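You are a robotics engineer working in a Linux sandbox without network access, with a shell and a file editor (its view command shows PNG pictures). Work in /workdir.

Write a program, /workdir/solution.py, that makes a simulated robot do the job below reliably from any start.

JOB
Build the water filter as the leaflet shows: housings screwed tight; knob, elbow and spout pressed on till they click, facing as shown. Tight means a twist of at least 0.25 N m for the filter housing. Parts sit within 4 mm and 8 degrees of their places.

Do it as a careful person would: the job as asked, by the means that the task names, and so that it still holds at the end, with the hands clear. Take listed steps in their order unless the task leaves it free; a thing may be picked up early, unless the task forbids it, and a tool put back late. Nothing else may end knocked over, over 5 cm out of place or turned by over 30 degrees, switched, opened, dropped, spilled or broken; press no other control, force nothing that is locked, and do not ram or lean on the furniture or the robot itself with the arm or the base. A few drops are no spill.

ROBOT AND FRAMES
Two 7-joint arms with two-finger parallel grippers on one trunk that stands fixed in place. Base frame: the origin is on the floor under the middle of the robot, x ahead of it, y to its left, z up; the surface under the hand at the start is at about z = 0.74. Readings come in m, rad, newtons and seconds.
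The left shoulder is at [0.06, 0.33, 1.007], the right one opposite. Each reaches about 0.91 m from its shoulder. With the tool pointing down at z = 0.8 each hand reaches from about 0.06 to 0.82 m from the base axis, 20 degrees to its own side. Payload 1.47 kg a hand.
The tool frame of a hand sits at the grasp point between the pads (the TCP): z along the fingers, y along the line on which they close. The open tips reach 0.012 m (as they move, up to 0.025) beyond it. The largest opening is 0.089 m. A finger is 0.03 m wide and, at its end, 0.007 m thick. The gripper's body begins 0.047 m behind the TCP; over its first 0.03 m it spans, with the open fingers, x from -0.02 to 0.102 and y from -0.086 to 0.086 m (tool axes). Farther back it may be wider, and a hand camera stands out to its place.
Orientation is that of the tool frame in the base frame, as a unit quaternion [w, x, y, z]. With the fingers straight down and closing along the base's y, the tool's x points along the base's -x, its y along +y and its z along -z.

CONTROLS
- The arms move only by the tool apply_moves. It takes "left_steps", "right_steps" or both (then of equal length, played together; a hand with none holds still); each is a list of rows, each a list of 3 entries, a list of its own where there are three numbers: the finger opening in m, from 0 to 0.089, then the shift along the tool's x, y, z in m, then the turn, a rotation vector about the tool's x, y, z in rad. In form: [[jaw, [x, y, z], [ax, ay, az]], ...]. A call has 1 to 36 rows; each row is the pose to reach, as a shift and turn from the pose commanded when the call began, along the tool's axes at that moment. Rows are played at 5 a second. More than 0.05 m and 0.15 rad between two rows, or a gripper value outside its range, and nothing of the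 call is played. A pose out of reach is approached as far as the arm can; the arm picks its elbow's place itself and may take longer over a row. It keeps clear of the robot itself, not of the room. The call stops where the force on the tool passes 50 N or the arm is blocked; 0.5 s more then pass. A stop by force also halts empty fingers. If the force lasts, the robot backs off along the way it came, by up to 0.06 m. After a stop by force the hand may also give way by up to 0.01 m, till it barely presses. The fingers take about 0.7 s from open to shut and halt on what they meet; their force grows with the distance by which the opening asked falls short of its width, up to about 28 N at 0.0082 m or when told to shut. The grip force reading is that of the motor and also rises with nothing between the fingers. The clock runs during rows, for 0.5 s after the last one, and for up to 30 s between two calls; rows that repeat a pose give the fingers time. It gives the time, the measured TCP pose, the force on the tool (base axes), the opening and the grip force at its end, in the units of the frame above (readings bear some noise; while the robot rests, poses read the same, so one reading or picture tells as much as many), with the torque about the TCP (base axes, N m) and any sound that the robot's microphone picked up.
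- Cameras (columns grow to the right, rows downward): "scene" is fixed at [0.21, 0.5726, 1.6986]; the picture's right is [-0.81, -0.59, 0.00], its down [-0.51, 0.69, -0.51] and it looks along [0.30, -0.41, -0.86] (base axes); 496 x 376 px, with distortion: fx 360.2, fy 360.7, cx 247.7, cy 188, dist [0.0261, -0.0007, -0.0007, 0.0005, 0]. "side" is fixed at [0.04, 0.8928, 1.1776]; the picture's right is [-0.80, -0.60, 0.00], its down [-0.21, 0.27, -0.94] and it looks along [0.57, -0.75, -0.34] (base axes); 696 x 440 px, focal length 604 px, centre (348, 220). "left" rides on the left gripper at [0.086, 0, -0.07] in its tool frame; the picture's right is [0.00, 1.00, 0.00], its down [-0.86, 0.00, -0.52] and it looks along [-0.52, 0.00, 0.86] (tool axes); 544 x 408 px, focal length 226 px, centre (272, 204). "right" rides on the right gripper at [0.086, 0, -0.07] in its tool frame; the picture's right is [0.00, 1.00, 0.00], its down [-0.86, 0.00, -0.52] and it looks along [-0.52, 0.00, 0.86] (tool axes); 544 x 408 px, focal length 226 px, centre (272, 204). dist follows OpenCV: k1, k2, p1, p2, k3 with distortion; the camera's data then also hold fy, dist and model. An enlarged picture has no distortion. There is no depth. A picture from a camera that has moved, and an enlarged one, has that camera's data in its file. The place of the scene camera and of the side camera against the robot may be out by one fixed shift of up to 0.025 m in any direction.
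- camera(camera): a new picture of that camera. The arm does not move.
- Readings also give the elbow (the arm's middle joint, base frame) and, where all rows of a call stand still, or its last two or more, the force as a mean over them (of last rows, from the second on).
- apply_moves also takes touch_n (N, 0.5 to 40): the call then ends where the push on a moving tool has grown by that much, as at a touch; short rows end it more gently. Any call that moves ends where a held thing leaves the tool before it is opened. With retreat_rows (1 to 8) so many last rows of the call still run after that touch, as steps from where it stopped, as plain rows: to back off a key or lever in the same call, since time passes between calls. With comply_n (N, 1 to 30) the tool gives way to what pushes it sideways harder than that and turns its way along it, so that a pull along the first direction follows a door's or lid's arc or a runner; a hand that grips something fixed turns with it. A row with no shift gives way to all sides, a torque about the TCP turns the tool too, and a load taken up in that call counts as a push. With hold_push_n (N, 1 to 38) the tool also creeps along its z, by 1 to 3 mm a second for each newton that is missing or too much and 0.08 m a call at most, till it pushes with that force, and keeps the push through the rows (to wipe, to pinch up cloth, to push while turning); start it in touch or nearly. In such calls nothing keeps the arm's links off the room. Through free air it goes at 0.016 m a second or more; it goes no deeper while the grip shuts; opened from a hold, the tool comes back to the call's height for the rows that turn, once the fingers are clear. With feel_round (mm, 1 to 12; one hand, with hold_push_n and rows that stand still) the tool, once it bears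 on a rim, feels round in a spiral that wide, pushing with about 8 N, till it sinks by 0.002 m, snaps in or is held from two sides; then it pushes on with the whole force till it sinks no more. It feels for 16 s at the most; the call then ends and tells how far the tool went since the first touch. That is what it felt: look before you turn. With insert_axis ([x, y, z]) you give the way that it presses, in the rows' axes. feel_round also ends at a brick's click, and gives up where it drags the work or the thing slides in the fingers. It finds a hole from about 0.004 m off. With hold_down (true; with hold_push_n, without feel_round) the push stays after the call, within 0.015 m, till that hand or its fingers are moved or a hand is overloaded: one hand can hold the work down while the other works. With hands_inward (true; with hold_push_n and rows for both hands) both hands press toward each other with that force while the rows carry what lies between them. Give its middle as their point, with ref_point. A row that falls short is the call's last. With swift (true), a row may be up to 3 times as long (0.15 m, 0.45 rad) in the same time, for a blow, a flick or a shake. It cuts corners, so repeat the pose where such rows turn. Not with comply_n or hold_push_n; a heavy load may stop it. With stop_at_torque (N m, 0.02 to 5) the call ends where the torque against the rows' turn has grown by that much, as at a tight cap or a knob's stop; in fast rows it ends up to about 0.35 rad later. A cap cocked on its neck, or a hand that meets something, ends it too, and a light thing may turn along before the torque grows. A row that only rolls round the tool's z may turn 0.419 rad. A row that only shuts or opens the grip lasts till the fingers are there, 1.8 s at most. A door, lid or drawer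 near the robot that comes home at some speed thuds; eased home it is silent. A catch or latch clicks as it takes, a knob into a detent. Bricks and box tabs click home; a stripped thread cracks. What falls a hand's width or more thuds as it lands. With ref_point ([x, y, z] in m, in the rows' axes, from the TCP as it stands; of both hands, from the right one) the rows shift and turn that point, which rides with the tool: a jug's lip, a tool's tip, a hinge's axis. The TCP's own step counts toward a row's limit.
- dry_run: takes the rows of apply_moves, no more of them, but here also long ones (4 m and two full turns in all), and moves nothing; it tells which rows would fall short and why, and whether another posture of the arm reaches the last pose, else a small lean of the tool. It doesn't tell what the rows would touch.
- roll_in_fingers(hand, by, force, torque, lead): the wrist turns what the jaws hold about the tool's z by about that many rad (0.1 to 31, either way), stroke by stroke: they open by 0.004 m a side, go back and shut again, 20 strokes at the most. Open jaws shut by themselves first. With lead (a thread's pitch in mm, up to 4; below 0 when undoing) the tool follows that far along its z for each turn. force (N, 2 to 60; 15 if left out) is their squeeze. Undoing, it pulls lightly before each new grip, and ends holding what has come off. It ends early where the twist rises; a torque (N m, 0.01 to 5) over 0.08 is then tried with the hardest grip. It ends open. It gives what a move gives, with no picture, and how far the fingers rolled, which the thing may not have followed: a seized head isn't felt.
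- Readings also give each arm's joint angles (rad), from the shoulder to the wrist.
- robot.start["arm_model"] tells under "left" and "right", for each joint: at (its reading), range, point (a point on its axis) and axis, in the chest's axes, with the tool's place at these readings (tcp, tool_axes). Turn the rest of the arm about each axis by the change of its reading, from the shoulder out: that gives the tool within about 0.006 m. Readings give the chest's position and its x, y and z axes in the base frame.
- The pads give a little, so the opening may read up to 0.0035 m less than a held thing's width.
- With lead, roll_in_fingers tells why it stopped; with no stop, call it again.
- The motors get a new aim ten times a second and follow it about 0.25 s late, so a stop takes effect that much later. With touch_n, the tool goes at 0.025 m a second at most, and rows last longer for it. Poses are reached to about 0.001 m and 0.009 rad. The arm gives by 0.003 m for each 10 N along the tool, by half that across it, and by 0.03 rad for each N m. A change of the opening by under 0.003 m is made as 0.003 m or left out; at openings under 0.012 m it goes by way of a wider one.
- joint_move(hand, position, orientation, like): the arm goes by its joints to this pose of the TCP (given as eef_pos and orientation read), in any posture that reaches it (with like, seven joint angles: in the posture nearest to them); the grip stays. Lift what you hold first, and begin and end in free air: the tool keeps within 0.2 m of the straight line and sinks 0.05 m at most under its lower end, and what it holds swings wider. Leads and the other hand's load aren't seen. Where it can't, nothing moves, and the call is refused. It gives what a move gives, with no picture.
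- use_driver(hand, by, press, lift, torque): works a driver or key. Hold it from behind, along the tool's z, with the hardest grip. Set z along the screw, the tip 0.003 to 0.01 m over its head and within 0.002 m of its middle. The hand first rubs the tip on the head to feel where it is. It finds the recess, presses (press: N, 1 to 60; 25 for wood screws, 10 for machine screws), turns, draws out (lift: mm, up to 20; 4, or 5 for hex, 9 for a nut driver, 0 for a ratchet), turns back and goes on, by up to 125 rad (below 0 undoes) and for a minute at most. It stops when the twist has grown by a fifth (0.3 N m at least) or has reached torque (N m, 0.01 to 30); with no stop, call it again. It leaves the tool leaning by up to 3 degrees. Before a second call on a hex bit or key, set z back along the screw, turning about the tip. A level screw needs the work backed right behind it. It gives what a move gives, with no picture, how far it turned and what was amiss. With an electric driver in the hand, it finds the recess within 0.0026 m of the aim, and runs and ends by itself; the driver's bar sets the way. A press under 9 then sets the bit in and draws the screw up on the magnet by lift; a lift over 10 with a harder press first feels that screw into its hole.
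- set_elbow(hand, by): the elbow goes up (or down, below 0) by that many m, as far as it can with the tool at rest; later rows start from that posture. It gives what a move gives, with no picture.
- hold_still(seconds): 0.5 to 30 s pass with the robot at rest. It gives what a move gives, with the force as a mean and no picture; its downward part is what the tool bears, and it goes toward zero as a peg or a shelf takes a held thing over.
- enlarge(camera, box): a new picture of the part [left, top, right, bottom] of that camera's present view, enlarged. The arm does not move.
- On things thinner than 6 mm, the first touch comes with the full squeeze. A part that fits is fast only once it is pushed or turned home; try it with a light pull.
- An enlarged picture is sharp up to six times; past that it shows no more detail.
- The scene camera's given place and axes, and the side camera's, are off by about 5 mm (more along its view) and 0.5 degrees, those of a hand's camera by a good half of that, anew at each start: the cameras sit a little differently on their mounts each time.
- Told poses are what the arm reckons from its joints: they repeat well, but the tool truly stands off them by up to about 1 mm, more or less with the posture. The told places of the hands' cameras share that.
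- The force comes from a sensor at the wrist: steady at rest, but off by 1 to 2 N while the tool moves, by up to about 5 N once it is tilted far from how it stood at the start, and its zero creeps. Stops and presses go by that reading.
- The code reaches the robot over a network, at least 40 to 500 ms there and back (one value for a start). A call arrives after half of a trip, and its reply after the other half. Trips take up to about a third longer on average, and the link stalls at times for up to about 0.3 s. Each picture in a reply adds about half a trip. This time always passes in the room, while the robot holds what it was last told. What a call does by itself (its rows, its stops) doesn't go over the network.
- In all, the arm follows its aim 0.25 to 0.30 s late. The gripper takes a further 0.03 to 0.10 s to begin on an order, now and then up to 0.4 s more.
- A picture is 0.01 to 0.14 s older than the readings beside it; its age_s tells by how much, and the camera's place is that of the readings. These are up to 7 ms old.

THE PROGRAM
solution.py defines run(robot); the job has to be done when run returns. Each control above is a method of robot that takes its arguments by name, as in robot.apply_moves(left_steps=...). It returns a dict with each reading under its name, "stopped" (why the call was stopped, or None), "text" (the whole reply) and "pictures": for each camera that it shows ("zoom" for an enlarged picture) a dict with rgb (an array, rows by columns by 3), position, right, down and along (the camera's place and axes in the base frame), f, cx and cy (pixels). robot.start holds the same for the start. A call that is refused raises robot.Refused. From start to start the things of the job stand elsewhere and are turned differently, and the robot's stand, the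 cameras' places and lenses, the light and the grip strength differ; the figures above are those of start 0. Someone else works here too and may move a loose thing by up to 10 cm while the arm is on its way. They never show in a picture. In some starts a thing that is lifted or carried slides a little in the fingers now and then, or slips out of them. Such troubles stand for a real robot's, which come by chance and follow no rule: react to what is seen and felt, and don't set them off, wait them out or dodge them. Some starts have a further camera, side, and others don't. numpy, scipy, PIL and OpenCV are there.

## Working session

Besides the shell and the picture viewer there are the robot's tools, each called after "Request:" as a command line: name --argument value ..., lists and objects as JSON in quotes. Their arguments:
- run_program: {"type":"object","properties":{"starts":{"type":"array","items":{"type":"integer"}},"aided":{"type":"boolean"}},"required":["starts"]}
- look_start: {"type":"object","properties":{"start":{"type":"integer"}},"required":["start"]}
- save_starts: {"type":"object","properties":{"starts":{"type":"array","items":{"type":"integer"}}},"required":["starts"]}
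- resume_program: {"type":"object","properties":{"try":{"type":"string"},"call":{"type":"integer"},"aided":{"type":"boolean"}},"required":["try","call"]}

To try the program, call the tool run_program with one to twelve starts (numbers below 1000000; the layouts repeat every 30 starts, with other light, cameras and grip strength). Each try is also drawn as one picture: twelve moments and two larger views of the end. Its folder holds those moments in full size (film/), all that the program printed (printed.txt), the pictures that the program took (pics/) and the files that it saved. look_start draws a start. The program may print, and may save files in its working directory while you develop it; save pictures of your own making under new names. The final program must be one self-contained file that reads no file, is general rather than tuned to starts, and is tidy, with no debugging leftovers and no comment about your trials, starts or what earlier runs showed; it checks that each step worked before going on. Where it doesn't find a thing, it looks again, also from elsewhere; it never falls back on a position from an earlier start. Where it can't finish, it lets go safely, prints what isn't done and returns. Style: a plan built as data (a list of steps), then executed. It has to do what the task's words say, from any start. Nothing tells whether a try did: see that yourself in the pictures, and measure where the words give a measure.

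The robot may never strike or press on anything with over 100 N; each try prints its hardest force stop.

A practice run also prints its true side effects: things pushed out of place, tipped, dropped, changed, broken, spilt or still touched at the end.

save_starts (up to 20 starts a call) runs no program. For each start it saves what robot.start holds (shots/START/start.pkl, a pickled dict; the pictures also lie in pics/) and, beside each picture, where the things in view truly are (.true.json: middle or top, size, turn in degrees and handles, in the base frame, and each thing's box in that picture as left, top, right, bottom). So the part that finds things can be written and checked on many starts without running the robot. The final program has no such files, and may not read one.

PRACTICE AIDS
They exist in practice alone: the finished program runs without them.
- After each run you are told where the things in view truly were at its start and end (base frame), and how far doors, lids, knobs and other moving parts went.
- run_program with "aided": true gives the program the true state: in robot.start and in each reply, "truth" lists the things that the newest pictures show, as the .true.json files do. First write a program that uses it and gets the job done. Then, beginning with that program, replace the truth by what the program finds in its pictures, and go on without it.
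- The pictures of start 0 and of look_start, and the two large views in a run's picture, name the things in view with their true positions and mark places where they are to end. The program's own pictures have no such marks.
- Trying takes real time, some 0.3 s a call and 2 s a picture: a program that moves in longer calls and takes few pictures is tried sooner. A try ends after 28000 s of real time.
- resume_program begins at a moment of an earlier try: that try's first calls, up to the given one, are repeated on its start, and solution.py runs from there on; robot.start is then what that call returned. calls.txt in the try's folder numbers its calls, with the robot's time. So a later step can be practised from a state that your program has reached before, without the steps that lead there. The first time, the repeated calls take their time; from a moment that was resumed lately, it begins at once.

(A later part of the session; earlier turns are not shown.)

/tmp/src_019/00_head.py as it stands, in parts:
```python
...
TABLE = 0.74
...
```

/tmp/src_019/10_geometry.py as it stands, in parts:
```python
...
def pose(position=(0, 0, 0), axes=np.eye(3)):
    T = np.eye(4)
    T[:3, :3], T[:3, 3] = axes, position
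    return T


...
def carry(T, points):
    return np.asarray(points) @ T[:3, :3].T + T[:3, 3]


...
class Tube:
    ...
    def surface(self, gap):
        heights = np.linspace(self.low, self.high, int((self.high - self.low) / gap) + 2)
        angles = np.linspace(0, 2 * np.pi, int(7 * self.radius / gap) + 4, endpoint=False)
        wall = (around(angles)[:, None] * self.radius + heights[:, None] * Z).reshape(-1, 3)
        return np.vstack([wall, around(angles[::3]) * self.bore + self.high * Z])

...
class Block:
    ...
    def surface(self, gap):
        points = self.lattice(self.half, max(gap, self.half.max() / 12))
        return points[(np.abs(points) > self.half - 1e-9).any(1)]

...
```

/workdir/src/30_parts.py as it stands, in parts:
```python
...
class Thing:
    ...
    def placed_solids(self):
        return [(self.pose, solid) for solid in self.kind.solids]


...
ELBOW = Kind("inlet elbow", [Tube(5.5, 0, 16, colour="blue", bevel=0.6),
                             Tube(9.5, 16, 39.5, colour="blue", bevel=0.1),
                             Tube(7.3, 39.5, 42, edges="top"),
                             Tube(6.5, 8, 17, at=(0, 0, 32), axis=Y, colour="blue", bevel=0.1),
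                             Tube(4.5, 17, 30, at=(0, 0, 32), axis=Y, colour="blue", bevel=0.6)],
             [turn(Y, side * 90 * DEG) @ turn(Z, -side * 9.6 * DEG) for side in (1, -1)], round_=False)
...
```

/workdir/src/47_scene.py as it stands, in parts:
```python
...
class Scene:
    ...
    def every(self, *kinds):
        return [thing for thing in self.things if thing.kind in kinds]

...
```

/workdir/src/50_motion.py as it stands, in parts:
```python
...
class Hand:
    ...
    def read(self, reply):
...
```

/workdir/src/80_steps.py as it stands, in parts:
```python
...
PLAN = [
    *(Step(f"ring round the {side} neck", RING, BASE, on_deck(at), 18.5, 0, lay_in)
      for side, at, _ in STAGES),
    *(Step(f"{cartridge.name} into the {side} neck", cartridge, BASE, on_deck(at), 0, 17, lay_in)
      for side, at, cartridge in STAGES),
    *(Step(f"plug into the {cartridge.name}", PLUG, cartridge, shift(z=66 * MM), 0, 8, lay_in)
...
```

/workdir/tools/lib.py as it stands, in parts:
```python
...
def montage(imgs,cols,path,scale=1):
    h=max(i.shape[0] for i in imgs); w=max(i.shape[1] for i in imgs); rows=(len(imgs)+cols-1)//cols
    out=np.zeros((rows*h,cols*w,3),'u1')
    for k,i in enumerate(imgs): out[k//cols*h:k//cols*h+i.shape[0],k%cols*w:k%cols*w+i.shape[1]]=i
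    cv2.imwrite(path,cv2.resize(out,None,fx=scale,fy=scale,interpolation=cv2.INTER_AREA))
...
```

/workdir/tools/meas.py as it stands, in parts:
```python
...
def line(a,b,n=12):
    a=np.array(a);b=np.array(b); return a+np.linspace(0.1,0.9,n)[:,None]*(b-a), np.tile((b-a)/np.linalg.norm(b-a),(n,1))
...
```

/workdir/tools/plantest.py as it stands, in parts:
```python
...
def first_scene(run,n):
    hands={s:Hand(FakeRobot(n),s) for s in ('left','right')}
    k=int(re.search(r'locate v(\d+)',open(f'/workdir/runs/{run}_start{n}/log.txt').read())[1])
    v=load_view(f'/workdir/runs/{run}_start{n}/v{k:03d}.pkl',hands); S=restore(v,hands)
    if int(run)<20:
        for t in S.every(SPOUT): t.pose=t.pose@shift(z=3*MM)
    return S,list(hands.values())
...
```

```bash
cd /workdir; cat > /tmp/top.py <<'EOF'
__name__='x'; exec(open('/workdir/tools/plantest.py').read()); exec(open('/workdir/tools/why.py').read().split('import re')[1])
def topview(S,c,half=0.13,W=520,extra=()):
    im=np.full((W,W,3),255,'u1'); f=lambda p:np.stack([W/2-(p[:,1]-c[1])*W/2/half,W/2-(p[:,0]-c[0])*W/2/half],1).astype(np.int32)
    items=[(carry(T@s.pose,s.surface(0.002)),t) for t in S.things for T,s in t.placed_solids()]
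    for p,t in sorted(items,key=lambda x:x[0][:,2].max()):
        h=p[:,2].max()-TABLE; col=cv2.applyColorMap(np.uint8([[min(255,h/0.12*255)]]),cv2.COLORMAP_JET)[0,0].tolist()
        hull=cv2.convexHull(f(p)); cv2.fillConvexPoly(im,hull,col); cv2.polylines(im,[hull],True,(0,0,0))
    for k in np.arange(-.2,.2,.02): cv2.line(im,(int(W/2+k*W/2/half),0),(int(W/2+k*W/2/half),6),(0,0,0))
    return im
def built(S,k):
    for step in PLAN[:k]:
        t=[t for t in S.every(step.kind) if not t.built_in][0]; t.pose=S.every(step.mate)[0].pose@step.seat; t.built_in=True
EOF
cat > /tmp/t.py <<'EOF'
exec(open('/tmp/top.py').read())
ims=[]
for n in (15,19):
    S,H=first_scene('019',n); built(S,13); ims.append(topview(S,S.every(ELBOW)[0].middle))
montage(ims,2,'/tmp/m.png')
EOF
python3 /tmp/t.py; cp /tmp/top.py tools/top.py
```

```text
(no output)
```

View /tmp/m.png

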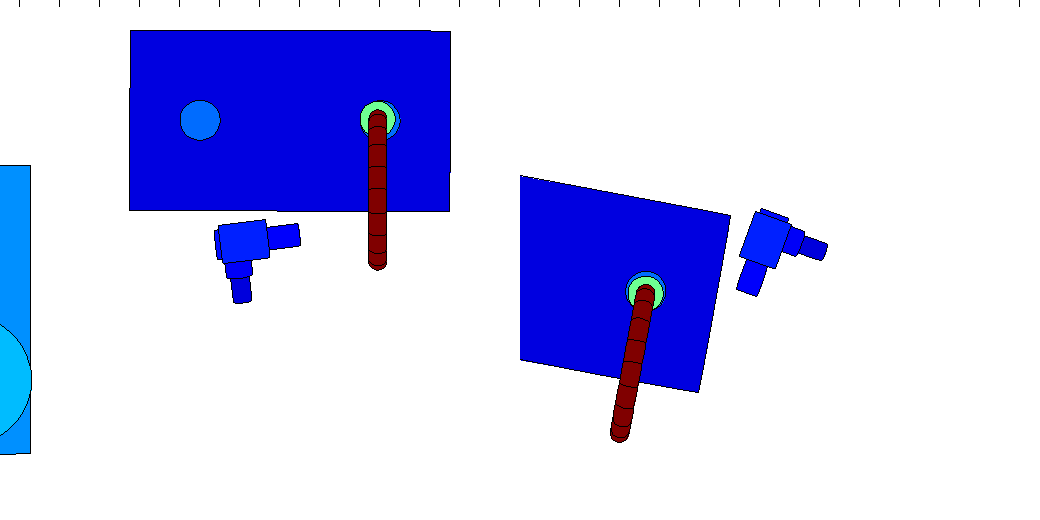

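```bash
cd /workdir; ls; wc -l src/*; ls tools exp
```

```text
exp
pics
runs
shots
solution.py
src
start0
tools
   28 src/00_head.py
  203 src/10_geometry.py
   30 src/20_hand_model.py
  108 src/30_parts.py
  248 src/40_vision.py
  172 src/45_finding.py
  177 src/47_scene.py
  207 src/50_motion.py
  216 src/60_planning.py
  347 src/70_handling.py
  243 src/80_steps.py
 1979 total
exp:
calib.pkl
dbg.py
e1.py
e10.py
e16.py
e17.py
e18.py
e2.py
e3.py
e4.py
e5.py
e6.py
e7.py
e8.py
e9.py
lib0.py
scenes0.pkl
scenes6.pkl

tools:
build.sh
cal_left.pkl
cal_right.pkl
ctx.sh
evalheld.py
evalheld2.py
evalport.py
evalreview.py
evalring.py
evalscene.py
fk.py
heldstats.py
lib.py
meas.py
meas2.py
meas3.py
meas4.py
meas_base.py
mont.py
ortho0.py
plantest.py
show.py
slides.py
stats.py
sub.py
top.py
why.py
```

```bash
cd /workdir; cat src/60_planning*
```

```text
# ---------------------------------------------------------------- choosing grips and paths

NEAR = 0.016
YAWS = np.arange(0, 360, 15)
SPINS = np.array([turn(Z, yaw * DEG) for yaw in YAWS])
Grip = namedtuple("Grip", "hold pitch width opening loose yaws cost")
Move = namedtuple("Move", "cost hand thing grip hold target")
Target = namedtuple("Target", "pose any_yaw mate short depth upright_tool", defaults=(None, 0.0, 0.0, False))


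@lru_cache(None)
def hand_points(millimetres):
    """Points over the hand at a jaw opening, and the room that each should be given."""
    fingers = [carry(s.pose, s.surface(4 * MM if k % 4 < 2 else 7 * MM))
               for k, s in enumerate(finger_solids(millimetres * MM))]
    points = np.vstack(fingers + [carry(s.pose, s.surface(11 * MM)) for s in HAND_BODY])
    return points, np.interp(points[:, 2], (-0.15, -0.05, 0), (12 * MM, 4 * MM, 0))


class Room:
    """The scene as obstacles."""

    def __init__(self, scene, but=()):
        self.obstacles = [(thing, thing.cloud.min(0) - NEAR - 0.01, thing.cloud.max(0) + NEAR + 0.01,
                           [(inverse(T @ s.pose), s) for T, s in thing.placed_solids()])
                          for thing in scene.things if thing not in but]

    def gaps(self, points, margins):
        """The least distance from the points to the table (under None) and to each thing near them."""
        gaps, low, high = {None: (points[:, 2] - margins).min() - TABLE}, points.min(0), points.max(0)
        for thing, first, last, solids in self.obstacles:
            if (first < high).all() and (last > low).all():
                near = ((points > first) & (points < last)).all(1)
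                if near.any():
                    gaps[thing] = min((s.depth(carry(back, points[near])) - margins[near]).min() for back, s in solids)
        return gaps

    def hand_gaps(self, T, opening, load=None):
        points, margins = hand_points(round(opening / MM))
        if load is not None:
            points, margins = np.vstack([points, load]), np.concatenate([margins, np.zeros(len(load))])
        return self.gaps(carry(T, points), margins)

    def crowding(self, T, opening, meant=()):
        """A cost for bringing the hand down to T; infinite if it would touch something.

        The first of the things meant is the one that is lifted straight up from there.
        """
        gaps = {}
        for P, lifted in ([(drawn_back(T, height), ()) for height in (0, 0.012, 0.03, 0.055)]
                          + [(raised(T, height), meant[:1]) for height in (0.02, 0.045) if T[2, 2] > -0.99]):
            for thing, gap in self.hand_gaps(P, opening).items():
                if thing not in lifted:
                    gaps[thing] = min(gap, gaps.get(thing, 1))
                    if gap < 0.5 * MM and (thing is None or thing.kind.sure):
                        return np.inf
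        return sum(2 * ramp(gap, 3 * MM, 0) ** 2 if thing is None or thing in meant or thing.kind is RACK
                   else 4 * ramp(gap, 6 * MM, 0) ** 2 if thing.kind in (BASE, STAND)
                   else 5 * ramp(gap, NEAR, 0) ** 3 for thing, gap in gaps.items())

    def path(self, hand, goal, opening):
        """Poses that take the hand and what it holds to the goal, as low as is clear."""
        load = carry(hand.hold, hand.held.kind.cloud) if hand.held else None
        ends = [self.hand_gaps(T, opening, load) for T in (hand.aim, goal)]
        routes = [[goal]]
        for rise, back in product((0, 0.03, 0.06, 0.1, 0.15, 0.2, 0.26), (0, 0.07)):
            top = max(hand.aim[2, 3], goal[2, 3]) + rise
            routes.append([pose(-back * unit((T[:3, 3] - hand.shoulder) * (1, 1, 0))) @ raised(T, top - T[2, 3])
                           for T in (hand.aim, goal)] + [goal])
        best = (-np.inf, None)
        for route in routes:
            poses, here = [], hand.aim
            for corner in route:
                if distance(here, corner) > MM or corner is goal:
                    poses, here = poses + hand.between(here, corner, 0.04), corner
            worst = 0.0 if hand.stretch(np.array(poses)).max() < max(0.99, hand.stretch(goal) + 0.005) else -0.004
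            for A, B in zip([hand.aim] + poses, poses):
                for T in hand.between(A, B, 0.021, 0.1):
                    gaps = self.hand_gaps(T, opening, load)
                    worst = min([worst] + [gap - min(NEAR, *(end.get(thing, 1) - MM for end in ends))
                                           for thing, gap in gaps.items()])
                if worst < best[0]:
                    break
            if worst > best[0]:
                best = (worst, poses)
            if worst >= 0:
                break
        return best[1]


def grips(width, span, wanted, pitches, tips, aside=0, yaws=YAWS, slack=14, loosen=9, spin=0, corner=None):
    """Ways to grip across a part's upright axis, in mm and degrees.

    The pads are to cover a wanted length of the span of heights. tips lists the heights at which
    the axis may pass the fingers' ends; a pitch of 90 grips the side, and one of 180 the foot.
    """
    result, axis = [], np.arange(span[0] + 0.5, span[1])[:, None] * Z * MM
    reach = tip_reach(width * MM)
    for pitch, tip in product(pitches, tips):
        slant = min(abs(pitch), 180 - abs(pitch))
        corners = (0,) if slant in (0, 90) else (0, 7, 13) if slant <= 30 else (0, -4, -8)
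        for off, deep in product(corners if corner is None else [corner], (3, 6, 11) if slant == 90 else (0,)):
            height, side = (tip, np.sign(pitch)) if abs(pitch) <= 90 else (sum(span) - tip, -np.sign(pitch))
            hold = (turn(Z, spin * DEG) @ shift(0, aside * MM, height * MM) @ DOWNWARD @ turn(Y, pitch * DEG)
                    @ shift(side * off * MM, 0, deep * MM - reach))
            x, _, z = carry(inverse(hold), axis).T
            covered = np.sum((np.abs(x) < PAD_HALF) & (z < reach) & (z > reach - 36 * MM))
            if covered >= 0.45 * wanted:
                cost = 6 * max(1 - covered / wanted, 0) + 0.04 * abs(off) + (3 / deep if deep else 0)
                result += [Grip(hold, pitch, width * MM, min((width + room) * MM, WIDEST), (width + loosen) * MM,
                                yaws, cost + extra) for room, extra in ((slack, 0), (7, 1.5))]
    return result


SLIGHT, STEEP = (0, -10, 10, -20, 20, -30, 30), (-40, 40, -50, 50, -60, 60)
SIDEWAYS, FROM_FOOT = (-90, 90), (-120, 120, -130, 130, -140, 140, -150, 150)
GRIPS = {RING: [grip for side in (-1, 1) for width, pitches, tips, corner in (
                    (10.5, [0], (-1.2, 0.7), 0), (7.8, (-10, 10), [-1], 5), (6.2, (-20, 20), [-1.2], 9.5))
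                for grip in grips(width, (0, 4), 4, pitches, tips, side * (28 - width / 2),
                                  slack=19.5 - width, loosen=15 - width, corner=corner)],
         PLUG: grips(30, (8, 18), 8, SLIGHT + STEEP + FROM_FOOT, (9.5, 11, 12.5)),
         HOUSING: grips(52, (13, 98), 28, SLIGHT + STEEP + FROM_FOOT, (66, 52))
         + grips(52, (13, 98), 28, SIDEWAYS, (45, 65)),
         KNOB: grips(28, (0, 19), 13, SLIGHT + STEEP + FROM_FOOT, (3, 6, 9)) + grips(28, (0, 19), 13, SIDEWAYS, (9,)),
         CUP: grips(55, (0, 20), 11, SLIGHT, (7, 10, 13)),
         GRATE: grips(55, (5, 15), 8, SLIGHT, (6.5, 8, 10)),
         ELBOW: grips(19, (16, 40), 20, SLIGHT + STEEP[:2], (19, 22), yaws=(90, 270))
         + [grip for side, spin, (pitches, tips) in product((-1, 1), (-9.6, 0, 9.6),
                                                            ((SLIGHT + STEEP, (22, 25)), (SIDEWAYS, (28,))))
            for grip in grips(39.5, (27, 37), 9, pitches, tips, side * 10.3, (90 - side * 90,), spin=spin)]
         + [grip for spin in (-9.6, 0, 9.6)
            for grip in grips(19, (16, 25), 8, SIDEWAYS, (9,), yaws=(0, 180), spin=spin, slack=12)],
         SPOUT: grips(9.4, (30, 97), 17, STEEP[2:], (45,), yaws=(90, 270), slack=16)
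         + [grip._replace(cost=grip.cost + 3) for grip in grips(9.4, (30, 97), 17, SLIGHT[-2:] + STEEP, (45, 65), slack=16)],
         **dict.fromkeys(CARTRIDGES.values(), grips(35, (0, 74), 28, SLIGHT + STEEP + FROM_FOOT, (44, 30))
                         + grips(35, (0, 74), 28, SIDEWAYS, (37,)))}


def best_move(hand, thing, target, scene):
    """The cheapest grip with which a hand can take a thing to a target, or None."""
    choice = [grip for grip in GRIPS[thing.kind] if grip.pitch == 0 or not target.upright_tool]
    holds = SPINS @ np.array([grip.hold for grip in choice])[:, None]
    tools = np.stack([thing.pose @ holds, target.pose @ holds])
    rooms = (Room(scene), Room(scene, [thing]))
    lean, slant = np.arccos(np.clip(-tools[..., 2, 2], -1, 1)), np.abs(tools[..., 2, 1])
    costs = hand.strain(tools) + (lean / (30 * DEG)) ** 2 + (slant / 0.25) ** 2
    costs[(lean > 72 * DEG) | (slant > 0.52)] = np.inf
    costs[0] += [np.where(np.isin(YAWS, grip.yaws), grip.cost, np.inf) for grip in choice]
    unchecked = np.full(costs.shape, 0.4)
    while True:
        at_start, at_goal = costs + unchecked
        total = at_start + (at_goal.min(1, keepdims=True) if target.any_yaw else at_goal)
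        g, a = np.unravel_index(total.argmin(), total.shape)
        b = at_goal[g].argmin() if target.any_yaw else a
        if not np.isfinite(total[g, a]):
            return None
        if not unchecked[0, g, a] and not unchecked[1, g, b]:
            return Move(total[g, a] + 2 * distance(thing.pose, target.pose), hand, thing, choice[g], holds[g, a],
                        target._replace(pose=target.pose @ SPINS[b] @ SPINS[a].T))
        end, k, opening = (0, a, choice[g].opening) if unchecked[0, g, a] else (1, b, choice[g].loose)
        costs[end, g, k] += rooms[end].crowding(tools[end, g, k], opening, (thing, target.mate))
        unchecked[end, g, k] = 0


def free_spots(scene, thing, count):
    """Clear places on the table, well apart, if possible where both hands reach."""
    spots = np.array(list(product(np.arange(0.31, 0.66, 0.015), np.arange(-0.45, 0.46, 0.015))))
    taken = np.vstack([other.cloud[:, :2] for other in scene.things if other is not thing])
    room = KDTree(taken).query(spots)[0] - thing.kind.reach
    merit = np.minimum(room, 0.05) - 0.12 * np.abs(spots[:, 1]) - 0.1 * np.abs(spots[:, 0] - 0.42)
    merit[room < 0.01] -= 1
    for _ in range(count):
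        spot = spots[merit.argmax()]
        merit[np.linalg.norm(spots - spot, axis=1) < 0.09] -= 2
        yield shift(*spot, TABLE)


def find_route(hands, thing, target, scene):
    """The cheapest list of moves that brings a thing to the target, or [] if there is none.

    On the way the thing may be laid down anew, and stood up: on the table, or loosely in its seat.
    """
    def leg(start, goal):
        actual, thing.pose = thing.pose, start
        moves = [best_move(hand, thing, goal, scene) for hand in hands]
        thing.pose = actual
        return min(filter(None, moves), key=lambda move: move.cost, default=None)

    def direct(start):
        return list(filter(None, [leg(start, target)]))

    def by_way_of(stops, onward, start):
        firsts = sorted(filter(None, (leg(start, stop) for stop in stops)), key=lambda move: move.cost)
        best = []
        for first in firsts:
            if route_cost([first]) + 4 < route_cost(best):
                rest = onward(first.target.pose)
                best = min(best, rest and [first] + rest, key=route_cost)
        return best

    def standing_up(start):
        best = direct(start)
        return best if route_cost(best) < 11 else min(best, by_way_of(standing, direct, start), key=route_cost)

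    spots, kind = list(free_spots(scene, thing, 4)), thing.kind
    standing = [Target(spot, True) for spot in spots] if kind.round else [target._replace(any_yaw=True)]
    lying = [Target(spot @ turn(Z, yaw * DEG - heading(rest[:3, 2])) @ rest, kind.round)
             for spot in spots[:3] for rest in kind.rests if abs(rest[2, 2]) < 0.3 for yaw in (130, 180, 230)]
    best = standing_up(thing.pose)
    return best if route_cost(best) < 24 else min(best, by_way_of(lying, standing_up, thing.pose), key=route_cost)


def route_cost(moves):
    return sum(move.cost + 4 for move in moves) if moves else np.inf
```

```bash
cd /workdir; cat src/70_handling*
```

```text
# ---------------------------------------------------------------- looking, taking and putting

SURVEY = [(0.50, 0.03, -0.08), (0.62, 0.16, 0.05), (0.52, 0.32, -0.1), (0.68, 0.47, 0.02), (0.52, 0.52, -0.03)]
SECOND_SURVEY = [(0.40, 0.10, 0.03), (0.74, 0.18, -0.05), (0.42, 0.42, 0.06), (0.76, 0.40, -0.12)]
NEAR_SURVEY = [(-0.04, 0.04, -0.08), (0.03, 0.0, 0.06), (0.0, -0.05, -0.02)]
HOVER, SPOUT_WEIGHT = 0.025, 0.75


def hover_over(thing, T):
    return drawn_back(T, np.clip(thing.cloud[:, 2].max() + 0.045 - T[2, 3], 0.07, 0.1))


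class Worker:
    """The two hands and what they know of the table."""

    def __init__(self, robot):
        self.scene, self.lost = Scene(), []
        self.hands = [Hand(robot, "left"), Hand(robot, "right")]

    # -- getting about

    def hand_at(self, thing):
        return min(self.hands, key=lambda hand: distance(hand.pose, thing.pose))

    def make_way(self, hand):
        """Park the other hand, and this one too if its arm has twisted."""
        for other in self.hands:
            if other is not hand or (hand.twisted(0.8) and not hand.held):
                self.park(other)

    def travel(self, hand, goal, jaw=None):
        """Go to a pose through free air."""
        self.make_way(hand)
        self.fly(hand, goal, jaw)

    def fly(self, hand, goal, jaw=None):
        poses = Room(self.scene, [hand.held]).path(hand, goal, max(jaw or 0, hand.opening))
        hand.jaw = jaw or hand.jaw
        stopped = hand.play(poses)
        self.check_hold(hand)
        if stopped:
            raise Trouble(f"the {hand.side} hand was stopped on its way")

    def park(self, hand):
        if distance(hand.pose, hand.home) > 0.01:
            self.fly(hand, hand.home)
        if hand.twisted(0.3) or distance(hand.pose, hand.home) > 0.01:
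            hand.raise_elbow()

    def miss(self, thing, why):
        """Note that a thing has to be looked for, and give up this try."""
        thing.built_in = False
        self.lost.append(thing)
        raise Trouble(f"the {thing.kind.name} {why}")

    def check_hold(self, hand):
        if hand.held and hand.opening < 2.5 * MM:
            thing, hand.held = hand.held, None
            hand.set_jaw(0.02)
            self.miss(thing, "slipped out of the fingers")

    # -- looking

    def overview(self, hand, places, height=0.41):
        views = []
        for x, y, ahead in places:
            self.travel(hand, hand.viewpoint(np.array([x, y * hand.sign, TABLE]), height, 90 * DEG, ahead * X), WIDEST)
            views.append(hand.wide_view())
        return views

    def calibrate(self, hand, base):
        """Find how the hand's camera sits; gives the base's pose as this hand sees it."""
        middle, views = carry(base.pose, (-0.03, -0.02, DECK * MM)), []
        for turned, aside in ((50, -0.06 * X), (150, 0.05 * hand.sign * Y), (250, -0.06 * X + 0.1 * hand.sign * Y)):
            self.travel(hand, hand.viewpoint(middle, 0.26, turned * DEG, aside), 0.056)
            hand.play([hand.aim])
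            views.append(hand.picture((108, 24, 436, 270)))
        self.travel(hand, hand.viewpoint(np.array([0.5, 0.35 * hand.sign, TABLE]), 0.3, 180 * DEG), 0.056)
        seen, support = calibrate(hand, base.pose, views, hand.picture((172, 215, 372, 365)))
        if support < CLEAR:
            raise Trouble(f"the {hand.side} camera does not show the base clearly")
        return frame((*seen[:2, 3], TABLE), Z, seen[:3, 0])

    def survey(self):
        """Find everything on the table, and how the cameras sit on the hands."""
        self.scene, views = Scene(), []
        for hand in self.hands:
            views += self.overview(hand, SURVEY)
            hand.wood = wood_tone(views[-len(SURVEY):])
        base = Thing(BASE, np.eye(4))
        if self.scene.search([base], views, rests=[shift(z=TABLE)], yaws=FACING):
            raise Trouble("the base was not found")
        left, right = self.hands
        base.pose = self.calibrate(right, base)
        left.correct_by(pose((base.pose - self.calibrate(left, base))[:3, 3]))
        for hand in self.hands:
            if self.scene.take_stock(views):
                views += self.overview(hand, SECOND_SURVEY, 0.33)
        self.scene.take_stock(views)
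        self.scene.note_clutter(views)

    def look_down_on(self, hand, thing, aside=(0, 0, 0)):
        top, room = np.array([*thing.middle[:2], thing.cloud[:, 2].max()]), Room(self.scene)
        for height, turned in product((0.19, 0.23, 0.28), (110, 180, 250)):
            T = hand.viewpoint(top, height, turned * DEG, aside)
            if min(room.hand_gaps(T, hand.opening).values()) > NEAR and hand.strain(T) < 4:
                break
        self.travel(hand, T)
        hand.play([hand.aim])
        return hand.view_of(thing.cloud, 0.02)

    def review(self, point, lost=()):
        """Look round a point, and farther till the lost things are found; notes whatever has moved."""
        x, y, _ = point
        hands = sorted(self.hands, key=lambda hand: -hand.sign * y)
        near = [(x + dx, abs(y) + dy, ahead) for dx, dy, ahead in NEAR_SURVEY]
        views = []
        for hand, places, height in [(hands[0], near, 0.33), *product(hands, [SURVEY], [0.41]),
                                     *product(hands, [SECOND_SURVEY], [0.33])]:
            views += self.overview(hand, places, height)
            wanted = list(dict.fromkeys([*lost, *self.scene.doubtful(views)]))
            lost = [thing for thing in self.scene.search_closely(wanted, views) if thing in lost]
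            if not lost:
                return
        self.scene.things = [thing for thing in self.scene.things if thing not in lost]
        raise Trouble(f"the {lost[0].kind.name} was not found")

    def sight_base(self):
        """See whether the base has been pushed; if it is not in its place at all, look for everything again."""
        base = self.scene.every(BASE)[0]
        view = self.look_down_on(self.hand_at(base), base)
        T, support = locate(BASE, base.pose, [view], (7, 7, 0, 0, 0, 2), self.scene.screens([base]))
        if support < SEEN:
            views = [view for hand in self.hands for view in self.overview(hand, SURVEY)]
            finds = self.scene.candidates(BASE, self.scene.colours_in(views), views, 5, self.scene.things,
                                          [shift(z=TABLE)], FACING)
            best = max(finds + [examine(BASE, [base.pose], views)], key=lambda find: find.score)
            if best.score > 0.7 * SEEN and distance(best.pose, base.pose) > 7 * MM:
                self.scene.move_base(best.pose)
                self.review(base.middle)
        elif np.abs(carry(T, BASE.cloud) - base.cloud).max() > 1.5 * MM:
            self.scene.move_base(T)

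    def sight(self, thing, views, span):
        """Correct a resting thing's pose from close pictures; gives how well it was seen."""
        screens = self.scene.screens([thing])
        spin = 0 if thing.kind.round and abs(thing.pose[2, 2]) > 0.99 else 8
        T, support = locate(thing.kind, thing.pose, views, (span, span, 0, 0, 0, spin), screens)
        leaning_in_bush = thing.kind is SPOUT and T[2, 2] > 0.99
        if leaning_in_bush:
            T, support = fit(SPOUT, T, views, (2, 2, 0, 2, 2, 4), (3, 2, 1.2, 0.7), screens, pose(T[:3, 3]))
        score = support * np.sqrt(colour_fit(thing.kind, T, views, screens))
        if score > SEEN:
            thing.pose = frame(T[:3, 3], Z, T[:3, 0]) if leaning_in_bush else T
        return score

    def sight_held(self, hand, view):
        """Correct the pose in which the hand holds its thing; gives whether it was seen.

        A ring may droop, and other things may have slid down between the pads, before or after
        they were turned over. As one picture hardly tells depth, these need a clearly better fit.
        """
        kind, T = hand.held.kind, view.tool @ hand.hold
        pads = view.tool @ shift(z=tip_reach(hand.opening) - (3 if kind is RING else 10) * MM)
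        sway, spin = 3 if kind is RING else 1, 0.7 if kind.round else 3

        def drooped():
            rough = locate(kind, T, [view], (4, 0, 0, 16, 12, 0), pivot=pads)[0]
            return fit(kind, rough, [view], (3, sway, 0, 5, 5, 0), pivot=pads)

        def slid(way, swing=10):
            track = frame(pads[:3, 3], way, np.cross(pads[:3, 1], way))
            rough = locate(kind, pose(0.01 * unit(way)) @ T, [view], (0, 0, 11, 0, swing, 0), pivot=track)[0]
            return fit(kind, rough, [view], (0, sway, 3, 0.7, 0.3 * swing, spin), pivot=track)

        once_down = -T[:3, :3] @ hand.held.haunts[0][2, :3]
        ways = [-Z] if once_down[2] < -0.9 else [-Z, once_down, once_down - Z]
        shifted = drooped() if kind is RING else max(map(slid, ways), key=lambda one: one[1])
        free = fit(kind, shifted[0], [view], (3, sway, 3, 0.7, 3, spin), pivot=pads)
        if kind is SPOUT:
            fits = [(slid(-Z, 0), 0), (free, 0.25)]
        else:
            still = fit(kind, T, [view], (3, sway, 0, 0.7, 3, spin), (3, 2, 1.2, 0.7), pivot=pads)
            fits = [(still, 0), (shifted, 0.08), (free, 0.14)]
        (T, support), _ = max(fits, key=lambda one: one[0][1] - one[1])
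        if support > CLEAR:
            hand.hold, hand.held.pose = inverse(view.tool) @ T, T
        return support > CLEAR

    # -- taking and putting

    def rehearse(self, move):
        """Whether the arm can follow a move from where it stands; if not, the poses at fault are shunned."""
        hand, grip, goal = move.hand, move.thing.pose @ move.hold, move.target.pose @ move.hold
        self.make_way(hand)
        stop = hand.first_miss([hover_over(move.thing, grip), grip, raised(grip, 0.07),
                                raised(goal, move.target.depth + HOVER), goal])
        if stop is not None:
            hand.shunned += [grip] if stop < 3 else [goal] if stop > 3 else [grip, goal]
        return stop is None

    def shun(self, grip):
        for hand in self.hands:
            hand.shunned.append(grip)

    def take(self, move):
        hand, thing = move.hand, move.thing
        thing.haunts = [thing.pose, raised(move.target.pose, -move.target.short)]
        views = [self.look_down_on(hand, thing)] if thing.kind is SPOUT else []
        self.travel(hand, hover_over(thing, thing.pose @ move.hold), move.grip.opening)
        hand.play([hand.aim])
        views.append(hand.view_of(thing.cloud, 0.02))
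        score = self.sight(thing, views, 6)
        if score < PLAIN and self.scene.reconsider(thing, views, score):
            raise Trouble(f"the {thing.kind.name} lies another way than it seemed")
        if score < SEEN:
            thing.mirages.append(thing.middle)
            self.miss(thing, "is not where it was")
        grip = thing.pose @ move.hold
        hand.go(hover_over(thing, grip))
        if hand.go(drawn_back(grip, 4 * MM), 0.02, touch_n=6):
            self.shun(grip)
            self.miss(thing, "was in the fingers' way")
        hand.go_exactly(grip, touch_n=6)
        if thing.kind is RING and thing.pose[2, 3] < self.scene.floor(thing.middle) + 2 * MM:
            hand.go(raised(grip, -3 * MM), 0.001, touch_n=3)
        hand.free_force = hand.force
        hand.set_jaw(0)
        least, most = (3 * MM, 12 * MM) if thing.kind is RING else move.grip.width + np.array([-3.5, 2]) * MM
        if not least < hand.opening < most:
            hand.set_jaw(move.grip.opening)
            self.shun(grip)
            self.miss(thing, "did not come between the fingers")
        hand.hold = inverse(hand.pose) @ thing.pose
        hand.hold[1, 3] = inverse(move.hold)[1, 3]
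        hand.held, hand.grip, thing.haunts[0] = thing, move.grip, thing.pose
        self.lift(hand)

    def lift(self, hand):
        """Lift what has been gripped; if it sticks, or its stand comes up too, put it back."""
        thing, grip = hand.held, hand.aim
        stuck = hand.go(raised(grip, 0.035), 0.005, rest=3 * (thing.kind is SPOUT), touch_n=10)
        self.check_hold(hand)
        if stuck or (thing.kind is SPOUT and -hand.push()[2] > 2 * SPOUT_WEIGHT):
            hand.go(grip, 0.003, touch_n=4 + 10 * bool(stuck))
            self.let_go(hand)
            self.miss(thing, "does not come free")
        thing.fast = False

    def line_up(self, hand, target):
        """Hover over the target and look at it and at the held thing; gives the target's pose as seen."""
        thing, mate = hand.held, target.mate
        self.travel(hand, raised(target.pose @ inverse(hand.hold), target.depth + HOVER))
        hand.play([hand.aim])
        self.check_hold(hand)
        points = np.vstack([thing.cloud, carry(target.pose, thing.kind.cloud)])
        view = hand.view_of(points[points[:, 2] < hand.pose[2, 3] + 0.02], 0.02)
        if not self.sight_held(hand, view):
            raise Trouble(f"the {thing.kind.name} has turned in the fingers")
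        if mate is None or mate.kind is BASE:
            return target.pose
        T, support = locate(mate.kind, mate.pose, [view], (3, 3, 0, 0, 0, 0), self.scene.screens([mate]))
        if support < SEEN:
            self.miss(mate, "is not in its place")
        return pose(0.6 * (T - mate.pose)[:3, 3]) @ target.pose

    def lower(self, hand, T, depth):
        """Lower the held thing till it bears; gives whether it is in its place.

        If it bears on a rim, it gets a gentle push, and then the hand feels round for the way in.
        """
        def on_rim():
            self.check_hold(hand)
            return touched and depth and hand.pose[2, 3] - T[2, 3] > min(depth / 2, 5 * MM)

        hand.go_exactly(raised(T, depth + HOVER))
        hand.clicked, hand.free_force = False, hand.force
        touched = (hand.go(raised(T, depth + 5 * MM), 0.005, rest=3, touch_n=4)
                   or hand.go(raised(T, -10 * MM), 0.0015, touch_n=3))
        if on_rim():
            hand.go(raised(T, -10 * MM), 0.001, touch_n=7)
        if on_rim():
            hand.play([hand.aim] * 2, hold_push_n=8, feel_round=4, insert_axis=(-hand.aim[2, :3]).tolist())
        for _ in range(4):
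            if np.linalg.norm(hand.push()[:2]) > 3:
                hand.give_way()
        self.check_hold(hand)
        return touched and hand.pose[2, 3] - T[2, 3] < max(depth - 3 * MM, 4 * MM if depth else 12 * MM)

    def settle_in(self, hand, aimed, depth):
        """Lower the held thing to the pose that aimed() gives; gives whether it went in.

        Further tries go a little along the line of sight, where the camera errs most.
        """
        for along in (0, 3.5 * MM, -3.5 * MM):
            T = aimed() @ inverse(hand.hold)
            sight = unit(T[:3, :3] @ CAMERA_MOUNT[:3, 3] * (1, 1, 0))
            if self.lower(hand, pose(along * sight) @ T, depth):
                return True
            hand.go(raised(hand.aim, depth + HOVER), 0.006)
        return False

    def put(self, hand, target):
        """Bring the held thing to rest at the target, still in the fingers."""
        if not self.settle_in(hand, lambda: self.line_up(hand, target), target.depth):
            raise Trouble(f"the {hand.held.kind.name} does not go in")

    def withdraw(self, hand, thing):
        """Take the hand away from a thing, slowly while the fingers are beside it."""
        clear = drawn_back(hand.aim, 0.035)
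        hand.play(hand.between(hand.aim, clear, 0.005) + hand.between(clear, hover_over(thing, hand.aim), 0.015))

    def let_go(self, hand, lands=None):
        thing, hand.held = hand.held, None
        hand.set_jaw(hand.grip.loose)
        thing.pose = thing.pose if lands is None else lands
        self.withdraw(hand, thing)

    def put_back(self, hand):
        """Set the held thing down where it was taken from; it is let go only once it bears on something."""
        thing, place = hand.held, hand.held.haunts[0]
        depth = 16 * MM if not thing.kind.round and place[2, 2] > 0.99 else 0
        if hand.twisted(1.2):
            self.park(hand)
        self.travel(hand, raised(place @ inverse(hand.hold), depth + HOVER))
        if not (depth and self.settle_in(hand, lambda: place, depth)
                or hand.go(raised(place @ inverse(hand.hold), -0.05), 0.002, touch_n=3)):
            raise Trouble(f"the {thing.kind.name} cannot be set down")
        self.check_hold(hand)
        self.let_go(hand)
        self.lost.append(thing)

    def free_hands(self):
        for hand in sorted(self.hands, key=lambda hand: hand.pose[2, 3]):
            if hand.aim[2, 3] < 0.85 or (hand.held and hand.aim[2, 3] < 0.9):
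                hand.go(raised(hand.aim, min(0.9 - hand.aim[2, 3], 0.08)), 0.02)
            if hand.held:
                self.put_back(hand)

    def recover(self):
        """Get the hands free, and find what went astray in the last try."""
        self.free_hands()
        lost, self.lost = self.lost, []
        if lost:
            self.review(lost[0].middle, lost)
```

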